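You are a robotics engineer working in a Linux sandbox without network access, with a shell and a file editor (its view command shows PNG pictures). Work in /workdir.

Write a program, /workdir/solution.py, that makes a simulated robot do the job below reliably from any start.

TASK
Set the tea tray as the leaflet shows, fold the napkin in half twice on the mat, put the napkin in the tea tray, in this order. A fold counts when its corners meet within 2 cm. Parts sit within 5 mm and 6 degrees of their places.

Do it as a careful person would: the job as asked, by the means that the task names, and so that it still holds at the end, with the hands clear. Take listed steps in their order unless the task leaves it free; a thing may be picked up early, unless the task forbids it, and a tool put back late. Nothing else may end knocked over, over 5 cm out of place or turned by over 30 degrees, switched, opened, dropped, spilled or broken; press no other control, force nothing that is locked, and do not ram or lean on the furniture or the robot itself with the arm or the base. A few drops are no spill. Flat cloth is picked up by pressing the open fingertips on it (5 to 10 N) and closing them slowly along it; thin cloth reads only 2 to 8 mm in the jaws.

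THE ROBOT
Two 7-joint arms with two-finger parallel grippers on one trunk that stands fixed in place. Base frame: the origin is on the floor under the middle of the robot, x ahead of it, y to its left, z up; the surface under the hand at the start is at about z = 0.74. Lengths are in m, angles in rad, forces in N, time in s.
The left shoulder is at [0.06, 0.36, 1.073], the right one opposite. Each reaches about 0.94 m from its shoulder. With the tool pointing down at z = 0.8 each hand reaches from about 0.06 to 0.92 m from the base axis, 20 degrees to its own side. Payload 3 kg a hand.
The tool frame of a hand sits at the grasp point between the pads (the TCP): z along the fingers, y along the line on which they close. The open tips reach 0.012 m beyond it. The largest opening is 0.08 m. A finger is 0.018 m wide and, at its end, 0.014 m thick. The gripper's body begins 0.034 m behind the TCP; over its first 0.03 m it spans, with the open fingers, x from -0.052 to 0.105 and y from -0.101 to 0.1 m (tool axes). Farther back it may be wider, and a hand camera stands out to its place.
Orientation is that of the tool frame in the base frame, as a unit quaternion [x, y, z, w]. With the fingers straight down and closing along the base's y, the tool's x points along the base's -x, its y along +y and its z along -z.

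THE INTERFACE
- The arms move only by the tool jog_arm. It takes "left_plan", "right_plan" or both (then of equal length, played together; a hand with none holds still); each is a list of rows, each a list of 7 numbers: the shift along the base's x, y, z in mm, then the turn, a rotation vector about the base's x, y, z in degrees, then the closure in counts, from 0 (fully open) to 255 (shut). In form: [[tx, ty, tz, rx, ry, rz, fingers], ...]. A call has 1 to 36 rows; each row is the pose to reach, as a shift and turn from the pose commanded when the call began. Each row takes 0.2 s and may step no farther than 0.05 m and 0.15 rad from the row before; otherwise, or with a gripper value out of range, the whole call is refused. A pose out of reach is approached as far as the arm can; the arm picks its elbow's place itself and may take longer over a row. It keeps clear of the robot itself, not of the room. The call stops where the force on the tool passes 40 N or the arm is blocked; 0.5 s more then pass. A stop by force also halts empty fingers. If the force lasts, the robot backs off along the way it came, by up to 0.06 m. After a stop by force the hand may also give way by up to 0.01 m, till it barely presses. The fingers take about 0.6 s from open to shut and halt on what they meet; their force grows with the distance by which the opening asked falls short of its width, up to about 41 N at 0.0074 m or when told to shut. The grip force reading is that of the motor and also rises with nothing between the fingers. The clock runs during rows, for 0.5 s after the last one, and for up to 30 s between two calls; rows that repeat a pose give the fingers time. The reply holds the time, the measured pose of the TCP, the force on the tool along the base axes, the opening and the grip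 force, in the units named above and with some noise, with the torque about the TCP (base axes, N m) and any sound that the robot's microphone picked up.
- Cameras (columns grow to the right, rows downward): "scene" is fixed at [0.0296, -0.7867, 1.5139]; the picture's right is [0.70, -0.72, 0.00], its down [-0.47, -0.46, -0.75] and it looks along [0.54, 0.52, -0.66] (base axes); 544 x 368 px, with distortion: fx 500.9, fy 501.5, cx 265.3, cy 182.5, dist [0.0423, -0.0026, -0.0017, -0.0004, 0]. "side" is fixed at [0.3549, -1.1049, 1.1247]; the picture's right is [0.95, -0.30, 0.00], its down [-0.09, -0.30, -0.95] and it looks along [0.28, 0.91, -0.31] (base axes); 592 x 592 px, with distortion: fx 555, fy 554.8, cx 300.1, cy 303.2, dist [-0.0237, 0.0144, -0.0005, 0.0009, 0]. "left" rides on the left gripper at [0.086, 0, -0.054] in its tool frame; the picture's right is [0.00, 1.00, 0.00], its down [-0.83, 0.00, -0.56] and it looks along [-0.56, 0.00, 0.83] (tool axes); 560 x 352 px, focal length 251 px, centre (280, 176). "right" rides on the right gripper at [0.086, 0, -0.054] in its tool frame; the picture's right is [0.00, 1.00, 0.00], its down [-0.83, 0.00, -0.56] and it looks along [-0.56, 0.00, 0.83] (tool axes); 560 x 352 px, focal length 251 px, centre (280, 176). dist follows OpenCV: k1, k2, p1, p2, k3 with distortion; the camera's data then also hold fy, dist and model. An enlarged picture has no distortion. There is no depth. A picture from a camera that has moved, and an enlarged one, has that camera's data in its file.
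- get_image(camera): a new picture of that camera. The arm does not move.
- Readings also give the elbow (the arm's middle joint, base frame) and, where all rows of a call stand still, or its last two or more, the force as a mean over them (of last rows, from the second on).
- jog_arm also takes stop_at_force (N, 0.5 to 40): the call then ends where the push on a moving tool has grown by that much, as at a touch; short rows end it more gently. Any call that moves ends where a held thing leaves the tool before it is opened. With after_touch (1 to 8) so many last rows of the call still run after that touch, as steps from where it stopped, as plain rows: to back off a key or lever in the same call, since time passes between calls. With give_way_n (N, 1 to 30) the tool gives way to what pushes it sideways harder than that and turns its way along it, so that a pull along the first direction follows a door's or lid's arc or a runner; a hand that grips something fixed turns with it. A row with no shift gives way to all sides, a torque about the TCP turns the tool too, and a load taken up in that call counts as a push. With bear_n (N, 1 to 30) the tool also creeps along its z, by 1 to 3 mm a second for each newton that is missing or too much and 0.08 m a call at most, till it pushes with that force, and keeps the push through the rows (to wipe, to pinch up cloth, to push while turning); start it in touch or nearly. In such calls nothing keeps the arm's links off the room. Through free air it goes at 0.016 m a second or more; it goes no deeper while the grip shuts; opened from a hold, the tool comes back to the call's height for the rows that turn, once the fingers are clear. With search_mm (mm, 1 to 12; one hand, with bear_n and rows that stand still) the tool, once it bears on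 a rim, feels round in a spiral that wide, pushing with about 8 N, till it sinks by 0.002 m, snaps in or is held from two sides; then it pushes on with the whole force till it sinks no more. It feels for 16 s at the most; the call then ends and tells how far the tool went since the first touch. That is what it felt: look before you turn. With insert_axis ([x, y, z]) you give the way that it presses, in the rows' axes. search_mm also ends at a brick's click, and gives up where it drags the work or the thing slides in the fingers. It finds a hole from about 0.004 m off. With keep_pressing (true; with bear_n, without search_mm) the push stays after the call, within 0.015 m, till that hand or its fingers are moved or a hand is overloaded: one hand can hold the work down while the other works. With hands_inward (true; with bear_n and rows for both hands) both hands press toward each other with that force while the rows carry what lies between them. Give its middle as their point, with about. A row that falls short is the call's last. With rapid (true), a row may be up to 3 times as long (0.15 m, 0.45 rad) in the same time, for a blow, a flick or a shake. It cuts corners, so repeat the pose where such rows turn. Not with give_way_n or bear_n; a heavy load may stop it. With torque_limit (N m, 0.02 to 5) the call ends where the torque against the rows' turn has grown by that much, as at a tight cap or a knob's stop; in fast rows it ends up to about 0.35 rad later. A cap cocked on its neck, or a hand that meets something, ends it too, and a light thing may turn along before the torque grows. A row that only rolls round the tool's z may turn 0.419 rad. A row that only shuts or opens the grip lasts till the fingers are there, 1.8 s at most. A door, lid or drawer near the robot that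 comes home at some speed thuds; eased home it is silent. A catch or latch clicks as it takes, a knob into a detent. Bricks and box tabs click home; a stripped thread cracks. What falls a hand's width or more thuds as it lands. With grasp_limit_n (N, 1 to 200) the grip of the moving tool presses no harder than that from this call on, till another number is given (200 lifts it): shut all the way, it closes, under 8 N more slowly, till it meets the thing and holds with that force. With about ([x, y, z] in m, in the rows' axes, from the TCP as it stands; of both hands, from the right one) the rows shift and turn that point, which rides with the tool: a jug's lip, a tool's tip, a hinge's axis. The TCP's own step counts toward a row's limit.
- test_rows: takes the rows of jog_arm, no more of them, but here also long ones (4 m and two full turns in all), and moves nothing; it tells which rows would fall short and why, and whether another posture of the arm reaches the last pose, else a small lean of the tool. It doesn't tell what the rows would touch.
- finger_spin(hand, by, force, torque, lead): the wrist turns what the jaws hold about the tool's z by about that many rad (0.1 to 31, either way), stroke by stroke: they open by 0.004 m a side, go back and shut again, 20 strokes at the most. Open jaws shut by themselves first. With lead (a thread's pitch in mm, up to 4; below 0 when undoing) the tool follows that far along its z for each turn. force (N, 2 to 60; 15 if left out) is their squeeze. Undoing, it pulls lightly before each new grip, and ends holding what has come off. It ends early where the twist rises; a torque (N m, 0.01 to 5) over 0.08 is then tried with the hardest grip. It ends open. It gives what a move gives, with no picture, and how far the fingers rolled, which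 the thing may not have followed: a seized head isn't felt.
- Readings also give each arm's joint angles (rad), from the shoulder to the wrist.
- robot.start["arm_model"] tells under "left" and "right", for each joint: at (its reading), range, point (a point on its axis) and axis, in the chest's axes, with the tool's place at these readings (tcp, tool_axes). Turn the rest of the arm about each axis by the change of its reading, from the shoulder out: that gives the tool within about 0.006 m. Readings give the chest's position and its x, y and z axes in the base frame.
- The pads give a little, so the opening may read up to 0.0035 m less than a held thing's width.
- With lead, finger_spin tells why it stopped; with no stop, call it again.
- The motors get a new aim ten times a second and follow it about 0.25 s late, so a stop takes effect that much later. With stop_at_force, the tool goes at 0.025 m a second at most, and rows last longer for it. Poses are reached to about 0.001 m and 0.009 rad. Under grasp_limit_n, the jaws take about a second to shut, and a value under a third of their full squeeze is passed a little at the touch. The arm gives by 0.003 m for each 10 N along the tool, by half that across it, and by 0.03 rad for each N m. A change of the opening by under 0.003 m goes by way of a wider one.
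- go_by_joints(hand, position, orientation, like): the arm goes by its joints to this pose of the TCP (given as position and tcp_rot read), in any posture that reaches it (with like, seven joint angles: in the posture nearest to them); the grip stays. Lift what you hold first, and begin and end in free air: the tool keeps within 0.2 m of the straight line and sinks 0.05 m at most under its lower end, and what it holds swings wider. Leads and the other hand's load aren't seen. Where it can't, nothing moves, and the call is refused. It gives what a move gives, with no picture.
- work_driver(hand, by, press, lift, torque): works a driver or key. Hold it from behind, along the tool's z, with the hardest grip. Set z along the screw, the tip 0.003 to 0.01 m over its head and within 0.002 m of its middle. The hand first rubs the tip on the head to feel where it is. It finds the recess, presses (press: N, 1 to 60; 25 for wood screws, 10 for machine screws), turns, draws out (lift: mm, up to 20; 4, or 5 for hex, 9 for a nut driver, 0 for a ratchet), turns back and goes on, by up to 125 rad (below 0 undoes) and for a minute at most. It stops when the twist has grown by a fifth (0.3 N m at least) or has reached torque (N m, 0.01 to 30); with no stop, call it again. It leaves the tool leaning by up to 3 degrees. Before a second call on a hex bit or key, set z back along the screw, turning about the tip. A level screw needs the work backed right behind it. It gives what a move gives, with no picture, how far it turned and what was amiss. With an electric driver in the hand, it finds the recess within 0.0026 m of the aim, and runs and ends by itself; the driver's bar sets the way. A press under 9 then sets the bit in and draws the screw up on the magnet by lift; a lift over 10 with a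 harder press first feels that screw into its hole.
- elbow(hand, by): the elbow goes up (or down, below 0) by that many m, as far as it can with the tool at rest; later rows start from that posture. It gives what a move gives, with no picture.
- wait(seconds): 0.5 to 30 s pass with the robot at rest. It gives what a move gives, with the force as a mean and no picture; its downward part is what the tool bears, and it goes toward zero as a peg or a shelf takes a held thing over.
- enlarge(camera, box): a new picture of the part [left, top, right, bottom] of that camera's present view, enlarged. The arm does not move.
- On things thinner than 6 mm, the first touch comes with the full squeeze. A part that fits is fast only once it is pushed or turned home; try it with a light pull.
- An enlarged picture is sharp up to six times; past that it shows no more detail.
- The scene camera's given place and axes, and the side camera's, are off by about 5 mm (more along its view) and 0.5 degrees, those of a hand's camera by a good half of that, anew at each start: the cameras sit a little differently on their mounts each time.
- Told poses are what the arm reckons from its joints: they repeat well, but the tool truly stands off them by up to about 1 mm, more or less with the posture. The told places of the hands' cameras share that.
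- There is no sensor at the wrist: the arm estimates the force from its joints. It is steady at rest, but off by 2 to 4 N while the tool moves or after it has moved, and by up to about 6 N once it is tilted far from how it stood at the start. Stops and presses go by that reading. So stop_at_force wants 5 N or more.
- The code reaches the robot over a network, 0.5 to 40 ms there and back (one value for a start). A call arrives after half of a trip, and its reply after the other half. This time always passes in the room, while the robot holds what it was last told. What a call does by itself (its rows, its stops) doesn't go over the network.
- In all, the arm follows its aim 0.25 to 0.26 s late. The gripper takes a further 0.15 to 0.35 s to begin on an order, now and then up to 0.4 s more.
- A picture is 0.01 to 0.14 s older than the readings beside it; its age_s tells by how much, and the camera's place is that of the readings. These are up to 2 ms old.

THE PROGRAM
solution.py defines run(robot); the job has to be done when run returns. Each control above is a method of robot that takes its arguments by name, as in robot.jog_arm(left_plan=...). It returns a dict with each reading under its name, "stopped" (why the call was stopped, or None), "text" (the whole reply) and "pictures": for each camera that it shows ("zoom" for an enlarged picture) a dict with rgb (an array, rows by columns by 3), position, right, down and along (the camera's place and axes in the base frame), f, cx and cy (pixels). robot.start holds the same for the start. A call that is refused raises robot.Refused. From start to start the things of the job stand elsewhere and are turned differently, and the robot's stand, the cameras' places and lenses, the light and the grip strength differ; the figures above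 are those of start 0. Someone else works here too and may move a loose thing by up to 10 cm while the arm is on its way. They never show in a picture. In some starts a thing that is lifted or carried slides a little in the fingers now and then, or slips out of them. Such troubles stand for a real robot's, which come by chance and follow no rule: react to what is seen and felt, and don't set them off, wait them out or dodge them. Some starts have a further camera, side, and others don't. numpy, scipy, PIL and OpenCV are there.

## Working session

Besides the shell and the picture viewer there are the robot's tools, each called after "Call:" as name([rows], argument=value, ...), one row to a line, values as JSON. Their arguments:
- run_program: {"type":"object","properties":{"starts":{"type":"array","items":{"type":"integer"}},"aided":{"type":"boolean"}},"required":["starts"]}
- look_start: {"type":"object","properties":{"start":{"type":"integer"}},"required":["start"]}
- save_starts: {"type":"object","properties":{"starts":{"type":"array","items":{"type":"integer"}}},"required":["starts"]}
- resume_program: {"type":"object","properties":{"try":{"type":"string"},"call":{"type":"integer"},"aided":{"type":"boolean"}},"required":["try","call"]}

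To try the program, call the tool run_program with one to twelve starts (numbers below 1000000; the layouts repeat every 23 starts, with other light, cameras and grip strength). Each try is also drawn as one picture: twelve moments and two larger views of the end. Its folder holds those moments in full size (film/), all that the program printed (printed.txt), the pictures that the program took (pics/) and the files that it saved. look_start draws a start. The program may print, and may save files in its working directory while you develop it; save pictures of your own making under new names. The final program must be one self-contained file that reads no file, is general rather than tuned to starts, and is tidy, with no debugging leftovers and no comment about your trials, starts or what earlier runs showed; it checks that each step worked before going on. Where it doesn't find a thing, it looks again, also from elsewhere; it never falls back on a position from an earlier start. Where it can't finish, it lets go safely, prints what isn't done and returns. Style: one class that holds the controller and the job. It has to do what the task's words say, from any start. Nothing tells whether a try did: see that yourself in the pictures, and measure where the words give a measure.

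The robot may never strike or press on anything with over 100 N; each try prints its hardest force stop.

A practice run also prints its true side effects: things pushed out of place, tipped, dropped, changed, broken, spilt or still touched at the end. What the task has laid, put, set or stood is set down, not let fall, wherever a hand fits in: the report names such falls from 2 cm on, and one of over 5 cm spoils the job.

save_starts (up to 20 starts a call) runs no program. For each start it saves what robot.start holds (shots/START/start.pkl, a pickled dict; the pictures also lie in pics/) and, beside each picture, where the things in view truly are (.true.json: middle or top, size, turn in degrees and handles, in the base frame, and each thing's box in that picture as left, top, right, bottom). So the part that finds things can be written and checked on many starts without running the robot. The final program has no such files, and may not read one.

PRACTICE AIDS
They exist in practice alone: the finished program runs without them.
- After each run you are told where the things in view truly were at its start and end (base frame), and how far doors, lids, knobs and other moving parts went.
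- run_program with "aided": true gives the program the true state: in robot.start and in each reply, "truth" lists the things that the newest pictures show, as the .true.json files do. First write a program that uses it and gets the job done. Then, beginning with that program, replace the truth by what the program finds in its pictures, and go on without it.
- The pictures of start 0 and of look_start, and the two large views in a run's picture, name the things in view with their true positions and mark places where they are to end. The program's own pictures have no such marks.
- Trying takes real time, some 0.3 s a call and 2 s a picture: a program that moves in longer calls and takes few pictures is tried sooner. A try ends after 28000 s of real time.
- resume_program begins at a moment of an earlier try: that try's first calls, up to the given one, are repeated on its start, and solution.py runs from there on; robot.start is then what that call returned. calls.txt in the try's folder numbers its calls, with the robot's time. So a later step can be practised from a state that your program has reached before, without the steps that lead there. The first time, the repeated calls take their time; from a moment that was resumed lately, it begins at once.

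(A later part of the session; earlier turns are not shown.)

```bash
cd /workdir; cat src/7_fold.py; cat dev/x7.py dev/x12.py dev/c1.py dev/build.sh dev/lg2.sh
```

```text
    # ---------------------------------------------------------------- handling the napkin

    def lay(self, name, cloth, choices):
        return self.carry_out(name, cloth, self.plan_lay(name, choices))

    def carry_out(self, name, cloth, plan):
        """Pinches the napkin as planned, lifts it and lays it down.

        Returns None if that is out of reach; else the plan, in which "done" tells whether it was carried out.
        """
        if not plan:
            return None
        lay, ways = LAYS[name], plan["ways"]
        above = {hand: self.within_reach(hand, shifted(way[0], z=0.095)) for hand, way in ways.items()}
        if not self.travel({**above, **plan["idle"]}, low=0.86):
            return None
        grips = {hand: self.aim_grip(lay, hold, hand, way[0], plan["grips"][hold, 2], cloth)
                 for hold, (hand, way) in enumerate(ways.items())}
        if None in grips.values():
            return plan
        if self.pinch(grips, lay["force"]):
            rows = self.rows(self.aim, {hand: way[1:] for hand, way in ways.items()}, lay["speed"])
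            if lay["exact"] and len(ways) == 2:
                planned, actual = (length(a[:2] - b[:2]) for a, b in ([way[0] for way in ways.values()], self.aim.values()))
                rows = self.narrowed(rows, np.minimum(np.arange(len(rows["left"])) / 8, 1) * (planned - actual) / 2)
            plan["done"] = self.draw(rows, name != "drag")
        if plan["done"]:
            self.napkin, self.misses = self.footprint(name, plan["site"]), []
        self.let_go(list(ways), plan["done"] * lay["leave"] * unit(plan["site"][2]), lay["press"])
        return plan

    def aim_grip(self, lay, hold, hand, down, yaw, cloth):
        """Corrects a planned pinch by a close look; returns how it is to be made, or None if the napkin has been moved."""
        near = self.flatten(self.picture(hand), down[:2], 0.2)
        offset = self.offset(cloth, near, down[:2], lay["exact"])
        if offset is None:
            return None
        down, inward = shifted(down, offset), yaw + 90 * lay["sweep"]
        if lay["depths"]:
            tilt = np.radians(down[4:6] @ unit(inward))
            bearing = 0.012 * np.sin(tilt) - 0.009 * np.clip(tilt / 0.12, -1, 1)
            down[:2] = self.border(near, down[:2] + 0.02 * unit(inward), inward + 180) + (lay["depths"][hold] - bearing) * unit(inward)
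        sweep = lay["sweep"] * lay["opening"] / 2000 * unit(inward)
        down = shifted(down, -sweep)
        pads = placed(down[[0, 1, 3]], [(0, side * (0.005 + lay["opening"] / 2000), 0) for side in (-1, 1)])
        bare = not lay["exact"] and not (self.read(near, pads[None, :, :2])[..., 0] > 0.5).any()
        by_rim = self.room(at_height(down, TRAY_FLOOR_Z + 0.005)) < 0.04
        return dict(down=down, sweep=sweep, bare=bare, layers=lay["layers"][hold], thick=min(lay["thick"], 0.009 if by_rim else 1))

    @staticmethod
    def narrowed(rows, by):
        """The rows of both hands, each hand brought that much nearer to the other."""
        inward = normed(rows["right"][:, :2] - rows["left"][:, :2]) * np.reshape(by, (-1, 1))
        return {hand: shifted(own, SIDE[hand] * inward) for hand, own in rows.items()}

    def draw(self, rows, back):
        """Carries the cloth along the rows; tells whether it got to the end.

        It goes on after a slide, and with the hands nearer together if the cloth is taut; after a bump or a loss it may go back.
        """
        reached = 0
        for _ in range(6):
            stopped = self.play({hand: own[reached:] for hand, own in rows.items()})
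            holding = min(map(self.width, rows)) > 0.0006
            if not stopped:
                return holding
            reached += np.argmin(sum(length(own[reached:, :3] - self.aim[hand][:3]) for hand, own in rows.items()))
            across = normed(self.aim["right"][:3] - self.aim["left"][:3])
            taut = len(rows) == 2 and min(SIDE[hand] * across @ self.now[hand + "_force"] for hand in rows) > 4
            if taut:
                rows = self.narrowed(rows, 0.018)
            self.move({hand: [own[reached]] for hand, own in rows.items()}, 0.1)
            if not holding or not (taut or "left the tool" in stopped):
                break
        if back:
            self.play({hand: own[reached::-1] for hand, own in rows.items()})
        return False

    def offset(self, cloth, near, at, exact):
        """How far from `at` a close view shows that spot, by the plaid or else by the outline; None if the napkin has been moved."""
        steps = np.arange(-0.045, 0.046, 0.003)
        offsets = np.stack(grid(steps, steps), -1)
        shows, red = np.nan_to_num(self.read(cloth, at + offsets[None])[0]).T
        score, place = self.fit_patch(near, vec(*at, 0), offsets, red, shows, ((0.006, 2), (0.0012, 0.5)))
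        if score > 0.55:
            return place[:2] - at
        shifts = offsets[length(offsets) < 0.016]
        misfits = np.nanmean(abs(self.read(near, at + shifts[:, None] + offsets)[..., 0] - shows), 1) + 2 * length(shifts)
        return shifts[misfits.argmin()] if misfits.min() < (0.13 if exact else 0.33) else None

    def skimming(self, poses, gap):
        """The poses at the height where the fingertips pass that far above the mat."""
        along, across = (np.radians(abs((poses[..., 4:6] * unit(poses[..., 3] + turn)).sum(-1))) for turn in (0, 90))
        tips = 0.012 * np.cos(np.hypot(along, across)) + 0.009 * np.sin(along) + (0.014 + poses[..., 6] / 2000) * np.sin(across)
        return shifted(poses, z=MAT_Z + tips + gap - poses[..., 2])

    def pinch(self, grips, force):
        """Presses the open fingers on the cloth, closes them along it and lifts a little; tells whether all grips are sound.

        Hands whose pads stand astride a narrow end, on the bare mat, close just above it.
        """
        shares = np.r_[0, np.linspace(0, 1, 8), 1, 1, 1]
        for attempt in range(3):
            downs = {hand: shifted(grip["down"], opening=grip["down"][6] + 4 * attempt) for hand, grip in grips.items()}
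            self.move({hand: [self.skimming(down, gap) for gap in (0.05, 0.012)[min(attempt, 1):]] for hand, down in downs.items()}, 0.1)
            for hand, down in downs.items():
                self.touch(hand, self.skimming(down, 0.0015 - 0.0004 * attempt if grips[hand]["bare"] else -0.003)[2], 5)
            rows = {hand: shifted(self.aim[hand], shares[:, None] * grips[hand]["sweep"], opening=(1 - shares) * down[6])
                    for hand, down in downs.items()}
            pressing = {hand: own for hand, own in rows.items() if not grips[hand]["bare"]}
            if pressing and not self.play(pressing, grasp_limit_n=200, bear_n=max(force, 7 + 1.5 * attempt), insert_axis=[0, 0, -1]):
                rows = {hand: own for hand, own in rows.items() if hand not in pressing}
            for hand, own in rows.items():
                own[:, 2] = max(self.aim[hand][2], self.skimming(own[0], 0.0007)[2])
                own[:, 6] = np.minimum(own[:, 6], 1000 * self.width(hand))
            if rows:
                self.play(rows, grasp_limit_n=200)
            self.play({hand: shifted(self.aim[hand], z=vec(1, 1, 1, 1, 2, 3, 4) * 0.0035) for hand in grips})
            for hand, grip in grips.items():
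                if LEAST_WIDTH[1] < self.width(hand) < LEAST_WIDTH[grip["layers"]]:
                    self.regrip(hand)
            grips = {hand: grip for hand, grip in grips.items() if not LEAST_WIDTH[grip["layers"]] < self.width(hand) < grip["thick"]}
            if not grips:
                return True
            self.move({hand: [self.skimming(self.aim[hand], 0.002)] for hand in grips}, 0.05)
            self.play({hand: shifted(self.aim[hand], opening=shares * downs[hand][6]) for hand in grips})
        self.misses += [grip["down"][:2] for grip in grips.values()]
        return False

    def regrip(self, hand):
        """Lets go of a pleat in the lower layer and takes it again farther in, where the upper layer lies over it."""
        inward = unit(self.aim[hand][3])
        self.move({hand: [shifted(self.aim[hand], z=-0.011)]}, 0.05)
        self.play({hand: shifted(self.aim[hand], opening=vec(14, 14))})
        up = shifted(self.aim[hand], z=0.022)
        over = pose(up[:2] + 0.009 * inward, up[2], up[3], 8 * inward, 30)
        self.move({hand: [up, over]}, 0.1)
        self.touch(hand, self.skimming(over, 0.003)[2], 5)
        self.play({hand: shifted(self.aim[hand], opening=vec(22, 14, 6, 0, 0))}, grasp_limit_n=200)
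        self.move({hand: [shifted(self.aim[hand], z=0.011)]}, 0.03)

    def let_go(self, hands, shift, press):
        """Opens the hands, if asked to with the tips on the cloth so that they spread its pleat, and takes them up.

        A long shift follows the opening, so that the rear finger lays the pinched end flat.
        """
        shares = np.r_[np.linspace(0, 1, 6), 1]
        slides = shares if length(shift) < 0.03 else np.r_[0 * shares, shares[1:]]
        openings = 46 * np.pad(shares, (0, len(slides) - len(shares)), "edge")
        rows = {hand: shifted(self.aim[hand], slides[:, None] * shift, opening=openings) for hand in hands}
        if press:
            rows = {hand: self.skimming(own, 0.002) for hand, own in rows.items()}
            self.move({hand: [own[0]] for hand, own in rows.items()}, 0.03)
        if self.play(rows):
            self.set_fingers(dict.fromkeys(hands, 46))
        self.rise(hands, 0.09)

    def shed(self):
        """Where the napkin hangs from a finger, lays it out, holds it down with the other hand and draws the finger off."""
        for hand in HANDS:
            picture, other = self.picture(hand), OTHER[hand]
            below = self.plane(self.aim[hand], (0.03, 0.08), 0.005, self.aim[hand][2] - 0.12, self.aim[hand][3])
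            reddish = (picture["colour"][..., :2] > (0.25, 0.08)).all(-1)
            if self.aim[hand][2] < 1.0 or np.nan_to_num(self.sample(picture, reddish, below)).mean() < 0.06:
                continue
            middle = self.footprint("rope", self.sites("rope")[0][0]).mean(0)
            down = {side: self.within_reach(side, pose(middle + (0, 0.11 * SIDE[side]), 0.79, -90 * SIDE[side], opening=0)) for side in HANDS}
            self.travel({hand: shifted(down[hand], (0, -0.2 * SIDE[hand]), 0.3, 80), other: self.rest(other)})
            self.move({hand: [shifted(down[hand], opening=80)]})
            if self.travel({other: down[other]}):
                self.touch(other, MAT_Z, 12)
                self.move({hand: [shifted(self.aim[hand], (0, 0.06 * SIDE[hand]), 0.16)]}, 0.06, stop_at_force=15)
            self.rise(HANDS)
            self.napkin = middle + 0.15 * unit(np.arange(0, 360, 30))

    def stroke(self, lines):
        """Slides shut fingertips over the cloth along one line of points or two at once; tells whether they reach."""
        if not ((self.table[0] + 0.025 < lines) & (lines < self.table[1] - 0.025)).all():
            return False
        yaw, tilt = grid(np.arange(0, 360, 15), (0, 11, 22, 32, -12, -24, -34, -44))
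        options = []
        for hands in itertools.permutations(HANDS, len(lines)):
            ways, costs = {hand: self.rest(hand) for hand in HANDS}, np.zeros((1, 1))
            for hand, (start, *more) in zip(hands, lines):
                yaws = self.handy(hand, start, yaw)
                poses = pose(np.array([start, start, *more])[:, None], PINCH_Z, yaws, tilt[:, None] * unit(yaws), 0)
                poses[0, :, 2] += 0.06
                arm = start - SHOULDER[hand][:2]
                jam = 0.33 * (normed(np.diff([start, *more], axis=0)) @ arm).max() / (arm @ arm)
                own = (self.crowding(self.slack({hand: poses}).min(0)) + 0.0002 * tilt ** 2 + 1.5 * max(jam - 0.5, 0)
                       + 0.0005 * abs(yaws - self.rest(hand)[3]) - 0.2 * SIDE[hand] * start[1])
                best = np.expand_dims(np.argsort(own)[:20], HANDS.index(OTHER[hand]))
                ways[hand], costs = poses[:, best], costs + own[best]
            costs = costs + self.crowding(self.slack(ways, apart=0.04 * (len(lines) == 1)).min(0))
            ways = dict(zip(HANDS, np.broadcast_arrays(*ways.values())))
            best = np.unravel_index(costs.argmin(), costs.shape)
            options.append((costs[best], {hand: ways[hand][(slice(None), *best)] for hand in hands}))
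        cost, ways = min(options, key=lambda option: option[0])
        if cost > 1.2 or not self.travel({hand: ways[hand][0] if hand in ways else self.rest(hand) for hand in HANDS}):
            return False
        self.move({hand: [self.skimming(way[1], 0.009)] for hand, way in ways.items()}, 0.1)
        for hand, way in ways.items():
            self.touch(hand, self.skimming(way[1], -0.005)[2], 5)
        self.move({hand: shifted(self.aim[hand], (way[2:] - way[1])[:, :2]) for hand, way in ways.items()}, 0.04,
                  bear_n=5, insert_axis=[0, 0, -1])
        self.rise(list(ways), 0.06)
        return True

_c5=TeaTrayJob.call
def _c6(s,control,**k):
    if s.now['time']>CAP and control=='enlarge': raise RuntimeError('cap')
    return _c5(s,control,**k)
TeaTrayJob.call=_c6
CAP=1250
for _name in 'even reopen shed smooth clear_hands'.split(): _trace(_name)
def _run(s):
    try: s.survey(); s.set_tray(); s.place_napkin(); s.set_tray(); _log('DONE')
    finally: s.clear_hands()
TeaTrayJob.run=_run
def _truth(s,tag):
    t=_T.get('napkin')
    if not t: return
    c=np.array(t['own_corners']); d=np.sort([length(c[i,:2]-c[j,:2]) for i in range(4) for j in range(i)])
    _log('           FOLD',tag,'dists',(1000*d).round().astype(int).tolist(),('z'+str((1000*c[:,2]-743).round().astype(int).tolist()) if d[-1]<.1 else ''),'open',t['lies_open'],'mid',t['centre'][:2])
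CLOTH_LOG=False
for _name in 'halve quarter stow lay pinch let_go offset stroke recentre part_layers'.split(): _trace(_name)
def _truth(s,tag):
    t=_T.get('napkin')
    if not t: return
    c=np.array(t['own_corners'])[:,:2]; d=np.sort([length(c[i]-c[j]) for i in range(4) for j in range(i)])
    _log('           FOLD',tag,'dists',(1000*d).round().astype(int).tolist(),'open',t['lies_open'],'mid',t['centre'][:2])
_look=TeaTrayJob.look_at_napkin
def _look2(s,*a,**k):
    _stack.append('look'); c=_look(s,*a,**k); _stack.pop(); q=s.quad(c); P=np.array([k['at'] for k in q])
    _log(f"{s.now['time']:6.1f} #{s._calls}   LOOK p{_n[0]} area {c['area']/NAPKIN**2:.2f}",*[f"{k['score']:.2f}" for k in q],(1000*length(P-np.roll(P,1,0))).astype(int),(1000*length(P[:2]-P[2:])).astype(int)); _truth(s,''); return c
TeaTrayJob.look_at_napkin=_look2
_rf=TeaTrayJob.read_fold
def _rf2(s,c,f):
    pickle.dump({k:f[k] for k in('facing','begins','long')},open(f'fold{_n[0]:03d}.pkl','wb')); r=_rf(s,c,f); t=_T.get('napkin')
    if not r: _log('           READ none'); return r
    r=f
    tr=''
    if t:
        C=np.array(t['own_corners'])[:,:2]; fr=axes(r['facing'])
        tr=[(1000*(C[length(C-top)<.06]-top)@fr.T).round().astype(int).tolist() for top in r['tops'][::2]]
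    _log('           READ',(1000*r['gaps']).round().astype(int).tolist(),'w',(1000*r['widths']).round().astype(int).tolist(),r['scores'].round(2),(f'est{1000*s.corner_spread(r):.0f}' if r['long']<.2 else ''),'true',tr); return True
TeaTrayJob.read_fold=_rf2
_plan=TeaTrayJob.plan_lay
def _plan2(s,name,ch):
    pl=_plan(s,name,ch)
    if pl: _log(f"           PLAN {name} cost {pl['cost']:.2f} site {_fmt(pl['site'])}",*[f"{h[0]} {w[0][:2].round(3)} {w[0][3]:.0f}>{w[-1][3]:.0f} t{w[0][4:6]@unit(w[0][3]):.0f} L{length(w[:,4:6]).max():.0f}" for h,w in pl['ways'].items()])
    elif ch: _log('           NOPLAN',name,len(ch))
    return pl
TeaTrayJob.plan_lay=_plan2
_call3=TeaTrayJob.call
def _call4(s,control,**k):
    if control in('go_by_joints','elbow'): b=s.now[k['hand']+'_joint angles']
    r=_call3(s,control,**k)
    if control in('go_by_joints','elbow'): _log('           JOINTS',control,k['hand'],np.round(b,1).tolist(),np.round(s.now[k['hand']+'_joint angles'],1).tolist(),r['stopped'])
    if 'leant' in r['text'] and r['stopped']: _log('           ELBOWS',s.now['left_elbow'],s.now['right_elbow'],s.wall)
    return r
TeaTrayJob.call=_call4
for _name in 'regrip drag trim'.split(): _trace(_name)
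_pd=TeaTrayJob.plan_drag
def _pd2(s,*a):
    pl=_pd(s,*a)
    if pl: w=pl['ways'][s.tray_hand]; _log(f"           PLAN drag cost {pl['cost']:.2f} from {_fmt(a[0])} site {_fmt(pl['site'])} yaw {w[0,3]:.0f}>{w[-1,3]:.0f} L{length(w[:,4:6]).max():.0f} z{w[:,2].max():.3f}")
    else: _log('           NOPLAN drag',_fmt(a[0]))
    return pl
TeaTrayJob.plan_drag=_pd2
#!/bin/bash
cd /workdir; cat src/[0-8]*.py > dev/clean.py; cat dev/clean.py dev/tail.py "$@" > solution.py; python3 -c "import runpy;runpy.run_path(\"solution.py\")"; wc -l dev/clean.py
#!/bin/bash
r=$1; shift
for s in "$@"; do echo "== $s"; awk '/ halve |RESUMED/{p=1} p' /workdir/runs/${r}_start$s/log.txt | awk '/ lay \[first/{f=1} /PLAN first|NOPLAN first/{f=0} !(f&&/PLAN second/)' | grep -E 'LOOK|READ|PLAN|FOLD|stopped in|leant|-> pinch F|offset None|Error|NOTE|DONE| (recentre|halve|stow|reopen|shed) \[|-> stroke' | grep -v 'left the tool' | sed -E 's/; the commanded.*//; s/  +/ /g; s/[lr]\[[^]]*\] F\[[^]]*\] //g; s/ mid.*//; s/ open [0-9.]+//; s/ g[0-9.]+//g; s/#[0-9]+ //; s/LOOK (p[0-9]+) area ([0-9.]+) ([^[]*).*/\1 \2 (\3)/; s/FOLD dists \[([0-9]+), ([0-9]+), [0-9]+, [0-9]+, [0-9]+, ([0-9]+)\]/d\1,\2,\3/; s/, /,/g; s/PLAN (\w+) cost ([-0-9.]+).*/\1:\2/; s/^ *[0-9.]+ +(recentre|halve|stow|reopen|shed) .*/ \1/; s/ ?w0\.[0-9]+//g; s/ \)/)/; s/([ (])0\./\1./g; s/true \[\[\],/T[/; s/stopped in row [0-9]+ //; s/ ?-> stroke False/x/; s/ ?-> stroke True/ S/; s/\. \((l|r)[a-z]+ hand\): the force.*/F\1/; s/.*(Error\(.*)/\1/; s/ if s.now.*//' | awk '/^ *[0-9.]+ p[0-9]/{printf "\n%s",$0;next} {printf "%s",$0}' | sed -E 's/ \([.0-9 ]+\)( d[0-9,]+( z\S+)? READ)/\1/; s/^ *([0-9]+)\.[0-9] /\1 /; s/\.40/-/g' | cut -c1-200; echo; done
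```

```bash
cd /workdir; ls runs | tail -40 | tr '\n' ' '; dev/lg2.sh 100 52 58 55 65
```

```text
082_start24 083_start24 084_start24 085_start24 086_start24 087_start24 088_start24 089_start24 090_start24 091_start24 092_start24 093_start24 094_start24 095_start24 096_start24 097_start24 098_start0 098_start1 098_start13 098_start17 098_start2 098_start21 098_start3 098_start4 098_start5 098_start6 098_start8 098_start9 100_start46 100_start47 100_start48 100_start49 100_start50 100_start52 100_start54 100_start55 100_start56 100_start58 100_start63 100_start65 == 52
 halve
184 p30 .30 (- - .74 .97) d98,99,255 rope:-0.30
226 p32 .39 (- - .65 .86) d30,169,454 triangle:0.02
270 p35 .51 (- .97 - -) d69,264,445 sheet:0.18
324 p38 .57 (- - .95 .97) d160,179,444 S
337 p39 .57 (.63 - .92 .97) d172,180,420 sheet:2.85 -> pinch False
415 p42 .56 (- - .84 .69) d168,177,413x NOPLAN sheet 4 NOPLAN triangle 2 rope:0.73
455 p44 - (.65 - .90 -) d130,141,449 sheet:0-
507 p47 .92 (.97 - .94 .94) d293,322,453 S
520 p48 .96 (.97 .75 .94 .95) d306,329,473 S
533 p49 1.03 (.95 .91 .97 .96) d329,335,478 first:0.22
611 p52 .55 d16,33,339 READ [[-33,-1],[-23,-4],[-19,-3]] w [-33,-34] [0.99 .99] true [[[0,-2],[-33,-4]],[[-16,-2],[0,2]]] S
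623 p53 .53 d8,16,336 READ [[-9,0],[-17,-2],[-19,-2]] w [-11,-34] [0.98 .99] true [[[0,-1],[-8,-1]],[[-16,-2],[0,2]]] S
634 p54 .52 d5,8,336 READ [[-9,0],[-12,-2],[-7,-2]] w [-9,-15] [0.98 .99] true [[[0,-1],[-8,-1]],[[-3,-2],[0,2]]] second:0.12
696 p57 .26 d8,8,38 z[1,1,9,4] READ [[-11,-9],[-12,-43],[-2,-34]] w [-7,23] [0.6 .99] est42 T[[[7,-37],[13,-33],[-1,0],[-1,-34]]] drag:0.03
721 p59 .27 d5,11,41 z[1,1,10,6] READ [[-14,13],[-18,-23],[-6,-36]] w [6,19] [0.63 .98] est54 T[[[3,-41],[8,-38],[-2,1],[-6,-34]]] S
731 p60 .27 d6,7,19 z[1,1,11,6] READ [[-16,34],[-12,15],[-6,-19]] w [-6,17] [0.79 .97] est57 T[[[0,-19],[5,-16],[-2,0],[-6,-16]]] drag:0.05
756 p62 .27 d5,6,20 z[1,1,10,6] READ [[-10,-10],[-16,-29],[-8,-20]] w [-15,12] [0.68 .97] est28 T[[[-3,-20],[3,-19],[-3,0],[-8,-18]]] S
769 p63 .26 d1,6,14 z[2,1,9,3] READ [[-12,32],[-11,32],[-8,0]] w [-9,3] [0.96 .97] est34 T[[[-2,0],[4,8],[-1,0],[-8,1]]] drag:0.03
795 p65 .26 d3,3,8 z[2,1,10,4] READ [[-10,-8],[-19,-8],[-10,-1]] w [-20,1] [0.72 .97] est11 T[[[-5,-3],[-3,1],[-2,-2],[-10,-4]]] stow drag:0.75
830 p68 .27 d3,4,8 z[5,4,13,7] READ [[-10,-9],[-20,-12],[-10,-3]] w [-20,4] [0.69 .98] est15 T[[[-3,-5],[-3,-1],[0,-2],[-8,-4]]]DONE

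== 58
 halve
253 p43 .28 (.55 - - .92) d74,105,260 rope:-0.23 . the left forearm leant on something,up to 24 N / (left hand): the arm was blocked rope:-0.09
299 p45 .34 (.83 .56 - -) d6,83,300 rope:0.18 -> pinch False
357 p47 .33 (- - - .81) d18,68,300 rope:1.32
397 p49 .35 (- - - -) d57,153,351 rope:1.34
447 p51 .42 (- - .70 .83) d44,137,344 sheet:1.57 Fr Fr Fr
508 p54 .71 (.74 - .59 .91) d185,243,352xx Fl S
522 p55 .68 (.73 - .69 .91) d176,246,351 square:1.81
571 p58 .93 (.83 .95 - .62) d258,295,426 S
584 p59 .94 (.92 .96 - .88) d283,289,429 S
600 p61 .95 (.86 .94 .77 .74) d312,312,471 S
613 p62 1.03 (.95 .98 .88 .86) d325,332,471 first:0.33
664 p65 .51 d27,28,337 READ [[-24,-2],[-10,-2],[1,1]] w [-49,-2] [0.94 .98] true [[[4,-12],[-21,1]],[[2,1],[20,21]]] reopen
666 p66 .51 d27,28,337 READ [[-24,-2],[-10,-2],[1,0]] w [-49,-3] [0.93 .98] true [[[4,-12],[-21,1]],[[2,1],[20,20]]] S
684 p67 .59 (.76 .98 .93 -) d56,90,343 sheet:2.75 halve
725 p70 .85 (.91 - .86 -) d276,279,424x Fl S
739 p71 .94 (.92 .70 .85 -) d293,297,441xxxxxxx recentre S
756 p72 .97 (.97 - .91 -) d289,317,460 S
770 p73 1.00 (.96 .83 .86 .62) d313,318,463xxxxxxx recentre S
791 p74 1.01 (.95 - .96 .85) d314,317,464 S
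804 p76 1.02 (.93 .68 .80 .96) d318,320,464 first:0.35
859 p79 .52 d20,26,330 READ [[-22,-2],[-11,-5],[2,-3]] w [-57,7] [0.99 .98] true [[[0,-6],[-26,-9]],[[2,4],[21,11]]] reopen
861 p80 .52 d20,26,330 READ [[-22,-1],[-10,-4],[2,-2]] w [-49,10] [0.89 .99] true [[[5,-3],[-21,-5]],[[3,3],[22,10]]] S
880 p82 .60 (.91 .98 .90 -) d54,95,335 sheet:2.08 Fl halve
965 p85 .80 (.83 .63 .58 -) d262,275,400xxx recentre S
987 p86 .85 (.88 .63 .59 -) d281,292,427 S
1000 p87 .92 (.94 .66 .91 -) d297,312,456xx S
1017 p89 1.03 (.96 .85 .92 .84) d318,319,462 first:0.47
1057 p92 .51 d16,22,332 READ [[-17,1],[-15,3],[-2,2]] w [-39,-26] [0.94 .94] true [[[7,-5],[-14,0]],[[4,6],[13,18]]] S
1069 p93 .50 d8,16,332 READ [[-9,2],[-14,5],[-2,2]] w [-16,-25] [0.99 .94] true [[[3,-1],[-4,4]],[[3,6],[13,19]]] S
1081 p94 .51 d8,18,333 READ [[-9,2],[-11,4],[0,2]] w [-15,-20] [0.99 .97] true [[[3,-2],[-4,2]],[[5,3],[16,17]]] second:0.19
1136 p97 .27 d9,10,27 z[1,8,4,5] READ [[-2,1],[1,-8],[1,-8]] w [12,10] [0.88 .99] est14 T[[[9,5],[-1,3],[0,-6],[20,12]]] stow drag:0.85
1168 p100 .27 d4,10,16 z[4,15,14,11] READ [[-1,25],[0,9],[2,-16]] w [2,2] [0.98 .99] est41 T[[[2,-13],[-1,1],[1,-9],[12,0]]] S
1179 p101 .26 d5,11,16 z[4,15,15,11] READ [[-1,23],[0,9],[2,-14]] w [-6,8] [0.97 .98] est38 T[[[2,-13],[-1,3],[0,-8],[12,-1]]] drag:2.85 Fr -> pinch False
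1226 p103 .25 d8,12,20 z[4,13,13,10] READ [[-1,-4],[1,-22],[2,-17]] w [-24,-3] [0.87 .99] est17 T[[[0,-18],[-2,2],[0,-10],[11,-4]]]DONE

== 55
 halve
283 p57 .30 (- - .97 -) d100,117,258 rope:-0.36
323 p59 .43 (.87 - .58 .87) d31,217,469 triangle:0.00
360 p62 .45 (- - - -) d37,277,453 sheet:1.03
401 p65 .84 (- - - .97) d253,295,434 S
414 p66 .91 (.51 .60 .90 .98) d278,313,444 S
434 p68 .96 (.73 .83 .95 .94) d315,326,482 S
448 p70 1.03 (.66 .93 .97 .98) d327,331,480x S
461 p71 1.02 (.84 .96 .93 .98) d329,330,479 first:0.19
531 p74 .55 d28,46,339 READ [[-28,0],[-27,-7],[-27,-7]] w [-21,-43] [0.92 .8 ] true [[[4,2],[-24,-1]],[[20,2],[-25,-9]]] S
544 p75 .53 d9,46,337 READ [[-9,0],[-19,-40],[-27,-39]] w [-13,-41] [0.98 .94] true [[[1,-3],[-7,-5]],[[21,-29],[-23,-41]]] S
555 p76 .54 d37,52,356 READ [[1,0],[0,-3],[5,-2]] w [22,-11] [0.97 .86] true [[[3,-3],[45,27]],[[16,7],[-11,33]]] S
567 p77 .53 d26,30,351 READ [[1,20],[-1,18],[-10,-2]] w [6,-23] [0.98 .89] true [[[2,-2],[19,19]],[[11,6],[-14,22]]] S
580 p78 .52 d14,15,335 READ [[0,2],[0,0],[-1,-3]] w [5,-9] [0.99 .93] true [[[2,-1],[16,3]],[[12,7],[-3,7]]] S
592 p79 .52 d13,16,335 READ [[1,5],[-10,4],[-6,-1]] w [9,-5] [0.98 .97] true [[[1,-3],[12,9]],[[8,3],[-5,1]]] second:0.09
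639 p82 .27 d11,23,34 z[8,2,6,9] READ [[-19,4],[-20,-8],[-19,-12]] w [-25,-8] [0.9 .99] est25 T[[[0,1],[8,8],[-19,-13],[-19,21]]] drag:0.04
661 p84 .27 d9,25,34 z[6,2,5,8] READ [[-16,3],[-19,-11],[-19,-14]] w [-25,-14] [0.97 .99] est25 T[[[1,1],[9,6],[-16,-17],[-20,17]]] S
671 p85 .27 d13,23,34 z[5,2,4,7] READ [[-10,5],[-6,-5],[-5,-10]] w [-22,6] [0.98 .98] est19 T[[[1,1],[21,12],[-4,-11],[-12,22]]] drag:0.05
694 p87 .30 d22,26,58 z[5,4,4,6] READ none reopen
697 p88 .29 d22,26,58 z[5,4,4,6] READ none halve
698 p89 .29 (.70 .65 .73 .74) d22,26,58 z[5,4,4,6] sheet:1.50
731 p92 .38 (- .66 - .52) d47,106,269 rope:1.30
770 p94 .42 (- - - .92) d62,184,467 triangle:0.00
802 p97 .42 (- - - .70) d21,274,448 sheet:1.02
835 p100 .84 (.57 .79 - -) d279,282,444x S
851 p102 1.00 (.93 .98 .81 .54) d308,312,463xx S
867 p103 1.01 (.92 .95 .84 -) d319,322,463xx Fl S
880 p104 1.01 (.92 .93 .85 -) d320,321,465xx S
892 p105 .99 (.93 .98 .77 -) d303,320,462xx S
904 p106 .94 (.91 .97 .73 -) d261,313,460xxx recentre S
921 p107 1.01 (.94 .97 .91 .84) d322,322,464 first:0.24
986 p110 .56 d30,37,337 READ [[-30,0],[-31,0],[-34,0]] w [-37,-31] [0.96 .97] true [[[-31,1],[4,-10]],[[-1,1],[-31,1]]] S
1000 p111 .53 d8,37,336 READ [[-26,32],[-21,30],[-9,-2]] w [-35,-14] [0.96 .96] true [[[-24,33],[11,22]],[[2,-1],[-6,-3]]] S
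1013 p112 .54 d30,45,351 READ [[1,-3],[-1,-4],[1,0]] w [-25,19] [0.89 .96] true [[[-17,-31],[7,-13]],[[2,-1],[37,-29]]] S
1024 p113 .53 d21,28,344 READ [[-17,-3],[-6,-22],[1,-19]] w [-28,3] [0.9 .96] true [[[-17,-21],[9,-11]],[[3,-2],[15,-19]]] S
1037 p114 .51 d9,15,335 READ [[-4,-1],[-2,-2],[0,-1]] w [-17,3] [0.97 .96] true [[[-7,-5],[8,-9]],[[1,-1],[9,-2]]] S
1047 p115 .52 d8,16,335 READ [[-5,0],[-9,-4],[1,-5]] w [-6,5] [0.97 .95] true [[[-6,-1],[8,-9]],[[0,-1],[6,-6]]] second:0.09
1094 p118 .26 d8,16,31 z[8,4,3,3] READ [[2,-7],[1,-14],[4,-7]] w [10,17] [0.87 .94] est18 T[[[0,-7],[6,8],[25,-16],[23,-8]]] drag:0.04
1117 p120 .26 d8,16,30 z[7,4,4,3] READ [[1,-6],[1,-15],[3,-9]] w [7,18] [0.87 .94] est20 T[[[1,-8],[7,6],[25,-18],[24,-10]]] S
1127 p121 .26 d6,10,22 z[5,5,2,3] READ [[2,-3],[1,-7],[2,-4]] w [13,17] [0.9 .95] est17 T[[[1,-4],[5,6],[22,-7],[21,-1]]] stow drag:0.61
1161 p124 .26 d6,13,23 z[11,10,7,6] READ [[0,-7],[1,-23],[3,-16]] w [15,15] [0.85 .93] est22 T[[[-2,-8],[5,3],[18,-16],[16,-10]]] S
1173 p125 .26 d6,12,24 z[9,8,5,5] READ [[1,-6],[1,-20],[2,-14]] w [16,13] [0.89 .97] est19 T[[[-2,-7],[4,4],[18,-15],[16,-10]]] drag:1.37
1210 p127 .26 d7,15,42 z[15,7,7,6] READ [[0,4],[1,-25],[2,-30]] w [-4,15] [0.94 .95] est37 T[[[0,-11],[4,3],[21,-35],[19,-28]]] drag:0.04
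1237 p129 .26 d6,17,42 z[14,7,6,5] READ [[-3,6],[-2,-26],[0,-32]] w [-15,21] [0.95 .95] est43 T[[[-3,-14],[5,2],[15,-39],[13,-33]]] S
1249 p130 .26 d2,12,25 z[9,8,3,3] READ [[0,16],[-2,1],[-2,-15]] w [2,12] [0.95 .94] est35 T[[[-7,2],[5,4],[10,-16],[8,-15]]] drag:0.04Error('cap')Error('cap')

== 65
 halve
258 p42 .30 (.96 - - -) d78,104,230 sheet:0.96
302 p45 .77 (.91 .80 - -) d154,261,397xxx recentrex S
315 p46 .77 (.90 .76 - .72) d190,262,432xxxx S
328 p47 .87 (.97 .85 - .89) d216,271,441 square:0.93
387 p50 .86 (.82 .88 - .73) d242,269,428 S
402 p51 .87 (- .85 .61 .88) d261,285,411 S
422 p52 .84 (- .70 .77 .79) d283,288,449 S
440 p54 1.00 (.90 .58 .89 .92) d316,327,464 S
456 p56 1.00 (.84 .81 .88 .96) d324,328,479xxx recentrex S
475 p58 1.03 (.96 .85 .93 .69) d330,333,472xx S
488 p60 1.00 (.96 .81 .88 .96) d328,329,478 first:1.01
559 p63 .53 d23,26,341 READ [[-26,0],[-22,-3],[-21,-3]] w [-32,-35] [0.94 .99] true [[[5,2],[-20,-7]],[[2,0],[-21,-4]]] S
571 p64 .52 d10,22,339 READ [[-10,-1],[-16,-4],[-19,-4]] w [-18,-36] [0.99 .98] true [[[-1,-1],[-9,-7]],[[1,2],[-21,-3]]] S
585 p65 .52 d8,10,338 READ [[-9,-1],[-12,-5],[-7,-4]] w [-19,-15] [0.99 .98] true [[[0,0],[-8,-7]],[[-2,2],[-9,-3]]] second:0-
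650 p68 .27 d9,14,25 z[6,1,1,10] READ [[1,27],[1,13],[0,-14]] w [4,22] [0.94 .99] est46 T[[[1,-1],[22,-15],[5,-17],[16,-9]]] drag:0.68
678 p70 .27 d13,14,31 z[7,3,1,13] READ [[-5,24],[-3,3],[1,-22]] w [2,14] [0.99 .98] est48 T[[[-1,3],[15,-24],[1,-22],[10,-5]]] drag:2.08
703 p72 .25 d13,14,36 z[6,4,1,15] READ [[-29,20],[-27,-8],[-19,-28]] w [-31,1] [0.83 .98] est52 T[[[0,2],[-4,-34],[-16,-29],[-7,-10]]] drag:5.16 . the left upper arm leant on something,up to 31 N . th
735 p74 .26 d12,14,35 z[6,4,1,15] READ [[-18,10],[-23,-18],[-18,-28]] w [-6,-9] [0.75 .98] est42 T[[[0,1],[-2,-34],[-16,-30],[-7,-10]]] S
753 p75 .25 d4,14,24 z[10,4,2,13] READ [[-11,31],[-10,16],[-5,-16]] w [-24,12] [0.96 .99] est50 T[[[2,3],[10,-19],[-3,-16],[1,-1]]] drag:1.11
779 p77 .26 d4,14,24 z[9,4,2,13] READ [[-5,0],[-5,-16],[-5,-16]] w [-7,10] [0.96 .99] est22 T[[[1,3],[10,-20],[-4,-16],[-1,-1]]] reopen
781 p78 .25 d4,14,24 z[9,4,2,13] READ [[-6,-1],[-3,-16],[-4,-15]] w [0,10] [0.93 .99] est20 T[[[2,3],[11,-20],[-3,-16],[0,-1]]] S
800 p80 .30 (.82 .59 .63 .92) d20,39,110 NOPLAN sheet 1 rope:0.16 halve
839 p82 .35 (.66 - - -) d51,166,429 triangle:0.01
871 p85 .52 (- - .56 .61) d35,256,451 sheet:1.42
916 p88 .83 (.67 - - .96) d285,288,426 S
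932 p89 .95 (.94 - .63 .96) d300,314,461 S
947 p90 .98 (.95 .80 .70 .95) d317,327,475 S
966 p91 1.02 (.92 .88 .74 .97) d322,329,472xxx S
981 p92 1.02 (.95 .88 .73 .96) d322,330,471xxxx S
999 p94 1.02 (.96 .91 .72 .95) d320,331,471xxxxxx S
1016 p95 1.03 (.95 .87 .91 .95) d330,333,471 first:1.04
1056 p98 .52 d24,35,350 READ [[-28,0],[-19,-15],[-15,-15]] w [-43,-45] [0.91 .98] true [[[8,2],[-23,-15]],[[5,-1],[-12,-19]]] S
1072 p99 .51 d7,17,339 READ [[-15,-1],[-13,-5],[-4,-4]] w [-47,-13] [0.99 .98] true [[[1,-2],[-15,-6]],[[1,1],[-5,-3]]] reopen
1073 p100 .51 d7,17,339 READ [[-15,-1],[-13,-4],[-4,-3]] w [-49,-13] [0.99 .98] true [[[1,-2],[-15,-7]],[[1,1],[-5,-3]]]x Sx
1089 p102 .49 (.91 .64 .67 .97) d7,55,335 rope:-0.50 halve
1123 p104 .39 (.96 - - -) d96,153,468 NOPLAN sheet 1 triangle:0.04
1158 p107 .39 (- - .58 -) d67,247,442 sheet:1.42
1227 p110 .64 (- - .57 .80) d244,260,405 sheet:2.69Error('cap')Error('cap')
```

```bash
cd /workdir; diff /tmp/src_098/8_run.py src/8_run.py | head -150; diff /tmp/src_098/1_head.py src/1_head.py
```

```text
5,6c5,6
<         strokes, flicks, stretched, last, tried = 0, 0, [], None, 0
<         for _ in range(45):
---
>         strokes, stretched, last, tried = 0, [], None, 0
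>         for _ in range(70):
8c8
<             share, tucked = cloth["area"] / NAPKIN ** 2, self.tucked(cloth, 0.84 - 0.004 * tried)
---
>             share, tucked = cloth["area"] / NAPKIN ** 2, tried < 20 and self.tucked(cloth, 0.84 - 0.004 * tried)
16,20c16
<             if tucked and share > 0.96 - 0.02 * min(strokes, 3) and flicks < 4:
<                 flicks += 1
<                 if self.free_corner(cloth, tucked):
<                     continue
<             if share > 0.7 and strokes < (6 if share > 0.93 else 4 if last == "square" or share > 0.88 else 2):
---
>             if share > 0.7 and strokes < (8 if share > 0.93 else 4 if last == "square" or share > 0.88 else 2):
27,28c23
<             strokes, flicks, stretched = 0, 0, []
<             last = next((name for name, choices in self.ways_to_open(cloth) if self.lay(name, cloth, choices)), None)
---
>             strokes, stretched, last = 0, [], self.open_out(cloth)
30a26,29
>     def open_out(self, cloth):
>         """Makes the most promising lay that is in reach; returns its name."""
>         return next((name for name, choices in self.ways_to_open(cloth) if self.lay(name, cloth, choices)), None)
> 
32c31
<         """The worst tip that doesn't look like a corner of the plaid or, ending a short side, not clearly so; or None."""
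---
>         """Tells whether a tip doesn't look like a corner of the plaid or, ending a short side, not clearly so."""
36,37c35
<         return min((corner for corner, side in zip(quad, sides) if corner["score"] < (clear if side < NAPKIN - 0.007 else 0.66)),
<                    key=lambda corner: corner["score"], default=None)
---
>         return any(corner["score"] < (clear if side < NAPKIN - 0.007 else 0.66) for corner, side in zip(quad, sides))
40c38,41
<         """Pulls the worse diagonal long from both ends; one that is in `stretched` already is dragged by its better end."""
---
>         """Pulls the worse diagonal long from both ends.
> 
>         One that is long or in `stretched` already is dragged by its better end, which rolls out a corner that is tucked under.
>         """
43c44
<                         key=lambda ends: length(ends[0]["at"] - ends[1]["at"]) + 0.02 * ends[1]["score"])
---
>                         key=lambda ends: length(ends[0]["at"] - ends[1]["at"]) + 0.05 * ends[1]["score"])
46c47
<         if all(abs(way @ done) < 0.7 for done in stretched):
---
>         if short > 0.005 and all(abs(way @ done) < 0.7 for done in stretched):
52,53c53,55
<             pull = min(0.1, 2 * short + 0.025) * way
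<             options = [[(a, a + pull)], [(a, a + 0.6 * pull)], [(b, b - pull)]]
---
>             pull = np.clip(2 * short + 0.025, 0.065, 0.1)
>             options = [[(a, a + share * pull * unit(heading(way) + turn))] for share in (1, 0.6) for turn in (0, 35, -35)]
>             options.append([(b, b - pull * way)])
56,64d57
<     def free_corner(self, cloth, tip):
<         """Lifts the cloth behind a tip, so that a corner that is tucked under it drops out, and strokes it outward."""
<         inward = normed(cloth["inside"].mean(0) - tip["at"])
<         if not self.lay("corner", cloth, [(0, vec(*(tip["at"] + 0.058 * inward), heading(inward))[None])]):
<             return False
<         at = min((other["at"] for other in self.quad(self.look_at_napkin())), key=lambda at: length(at - tip["at"]))
<         self.stroke([(at + 0.012 * inward, at - 0.025 * inward)])
<         return True
< 
136c129
<         choices = [(cost, np.array([placed(left, (0.0045, inset, 90)), placed(right, (-0.0045, inset, 90))]))
---
>         choices = [(cost, np.array([placed(left, (0.0085, inset, 90)), placed(right, (-0.0085, inset, 90))]))
151,152c144,145
<         elif shown[worse] > 0.011:
<             index, inside, pull = worse, 0.024, (0.004 - shown[worse], 0)
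---
>         elif shown[worse] > 0.012:
>             index, inside, pull = worse, 0.024, (0.006 - shown[worse], 0)
157,158c150,151
<         elif shown[1] < 0.007:
<             index, inside, pull = 1, 0.1, (0.014 - shown[1], 0)
---
>         elif shown[1] < 0.0055:
>             index, inside, pull = 1, 0.1, (0.012 - shown[1], 0)
165c158
<         """Lifts the doubled napkin by the middles of its fold and of its open edge and lays it down; returns the fold or None."""
---
>         """Lifts the doubled napkin by the middles of its fold and of its open edge and lays it down; tells whether it did."""
167,169c160,161
<             fold = self.read_fold(self.look_at_napkin(), fold)
<             if not fold or abs(fold["widths"]).max() > 0.045:
<                 return None
---
>             if not self.read_fold(self.look_at_napkin(), fold) or abs(fold["widths"]).max() > 0.045:
>                 return False
173c165
<                 return None
---
>                 return False
181c173
<             plan = self.lay("second", cloth, [(0, grips + vec(*(0.005 * frame[1]), 0))])
---
>             plan = self.lay("second", cloth, [(0, grips + vec(*(0.007 * frame[1]), 0))])
183c175
<                 return None
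---
>                 return False
185,186c177,185
<                 return dict(facing=plan["site"][2], begins=begins, long=NAPKIN / 2)
<         return None
---
>                 fold.update(facing=plan["site"][2], begins=begins, long=NAPKIN / 2)
>                 return True
>         return False
> 
>     def corner_spread(self, fold):
>         """How far apart the four corners lie: from the layers that show, and from how much longer or wider the top one is."""
>         frame, top, ((_, left), _, (shown, right)) = axes(fold["facing"]), fold["tops"][2], fold["gaps"]
>         wider = 2 * (self.border(fold["cloth"], top + vec(0.03, 0.125) @ frame, fold["facing"] + 90) - top) @ frame[1] - NAPKIN
>         return np.hypot(max(fold["widths"][1], 0) - min(shown, 0), max(left, 0.7 * (wider - 0.005), 0) - min(right, 0))
189c188
<         """Works on the twice folded napkin till its four corners meet; returns the fold, or None if they don't.
---
>         """Works on the twice folded napkin till its four corners meet; tells whether they do.
191c190
<         A drag by the closed corner lines the layers up behind it, and a stroke moves the top one.
---
>         A drag by the closed corner lines the layers up behind it, and a stroke draws the top one over those that show.
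193,201c192,198
<         for attempt in range(5):
<             fold = self.read_fold(self.look_at_napkin(toward=fold["facing"] + 225), fold)
<             if not fold:
<                 return None
<             frame, ((_, left), _, (shown, right)), longer = axes(fold["facing"]), fold["gaps"], fold["widths"][1]
<             apart = np.hypot(max(longer, 0) - min(shown, 0), max(left, 0) - min(right, 0))
<             if apart < (0.014 if attempt < 3 else 0.018) and fold["scores"][1] > 0.7:
<                 return fold
<             if attempt == 4 or apart > 0.07:
---
>         for attempt in range(6):
>             if not self.read_fold(self.look_at_napkin(toward=fold["facing"] + 225), fold):
>                 return False
>             apart, middle = self.corner_spread(fold), self.napkin.mean(0)
>             if apart < (0.015 if attempt < 2 else 0.019) and fold["scores"][1] > 0.7:
>                 return True
>             if attempt == 5 or apart > 0.07:
203c200,204
<             if attempt % 3 == 0 and self.ground(self.napkin.mean(0)) == MAT_Z:
---
64d63
<     "corner": dict(ROUGH, holds=((0, 0),), way=((-0.012, 0.79), (0, 0.762)), covers=None, opening=54, press=True, speed=0.04),
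70c69
<     "drag": dict(LAY, holds=((0, 90),), covers=(-0.15, 0, 0.06), opening=50, sweep=True, force=11, leave=0.046, speed=0.07, thick=0.008),
---
>     "drag": dict(LAY, holds=((0, 90),), covers=(-0.15, 0, 0.06), opening=50, sweep=True, force=11, leave=0.036, speed=0.07, thick=0.008),
154c153
<         self.parts, self.best_sites = {}, {}
---
>         self.parts, self.best_sites, self.misses = {}, {}, []
```

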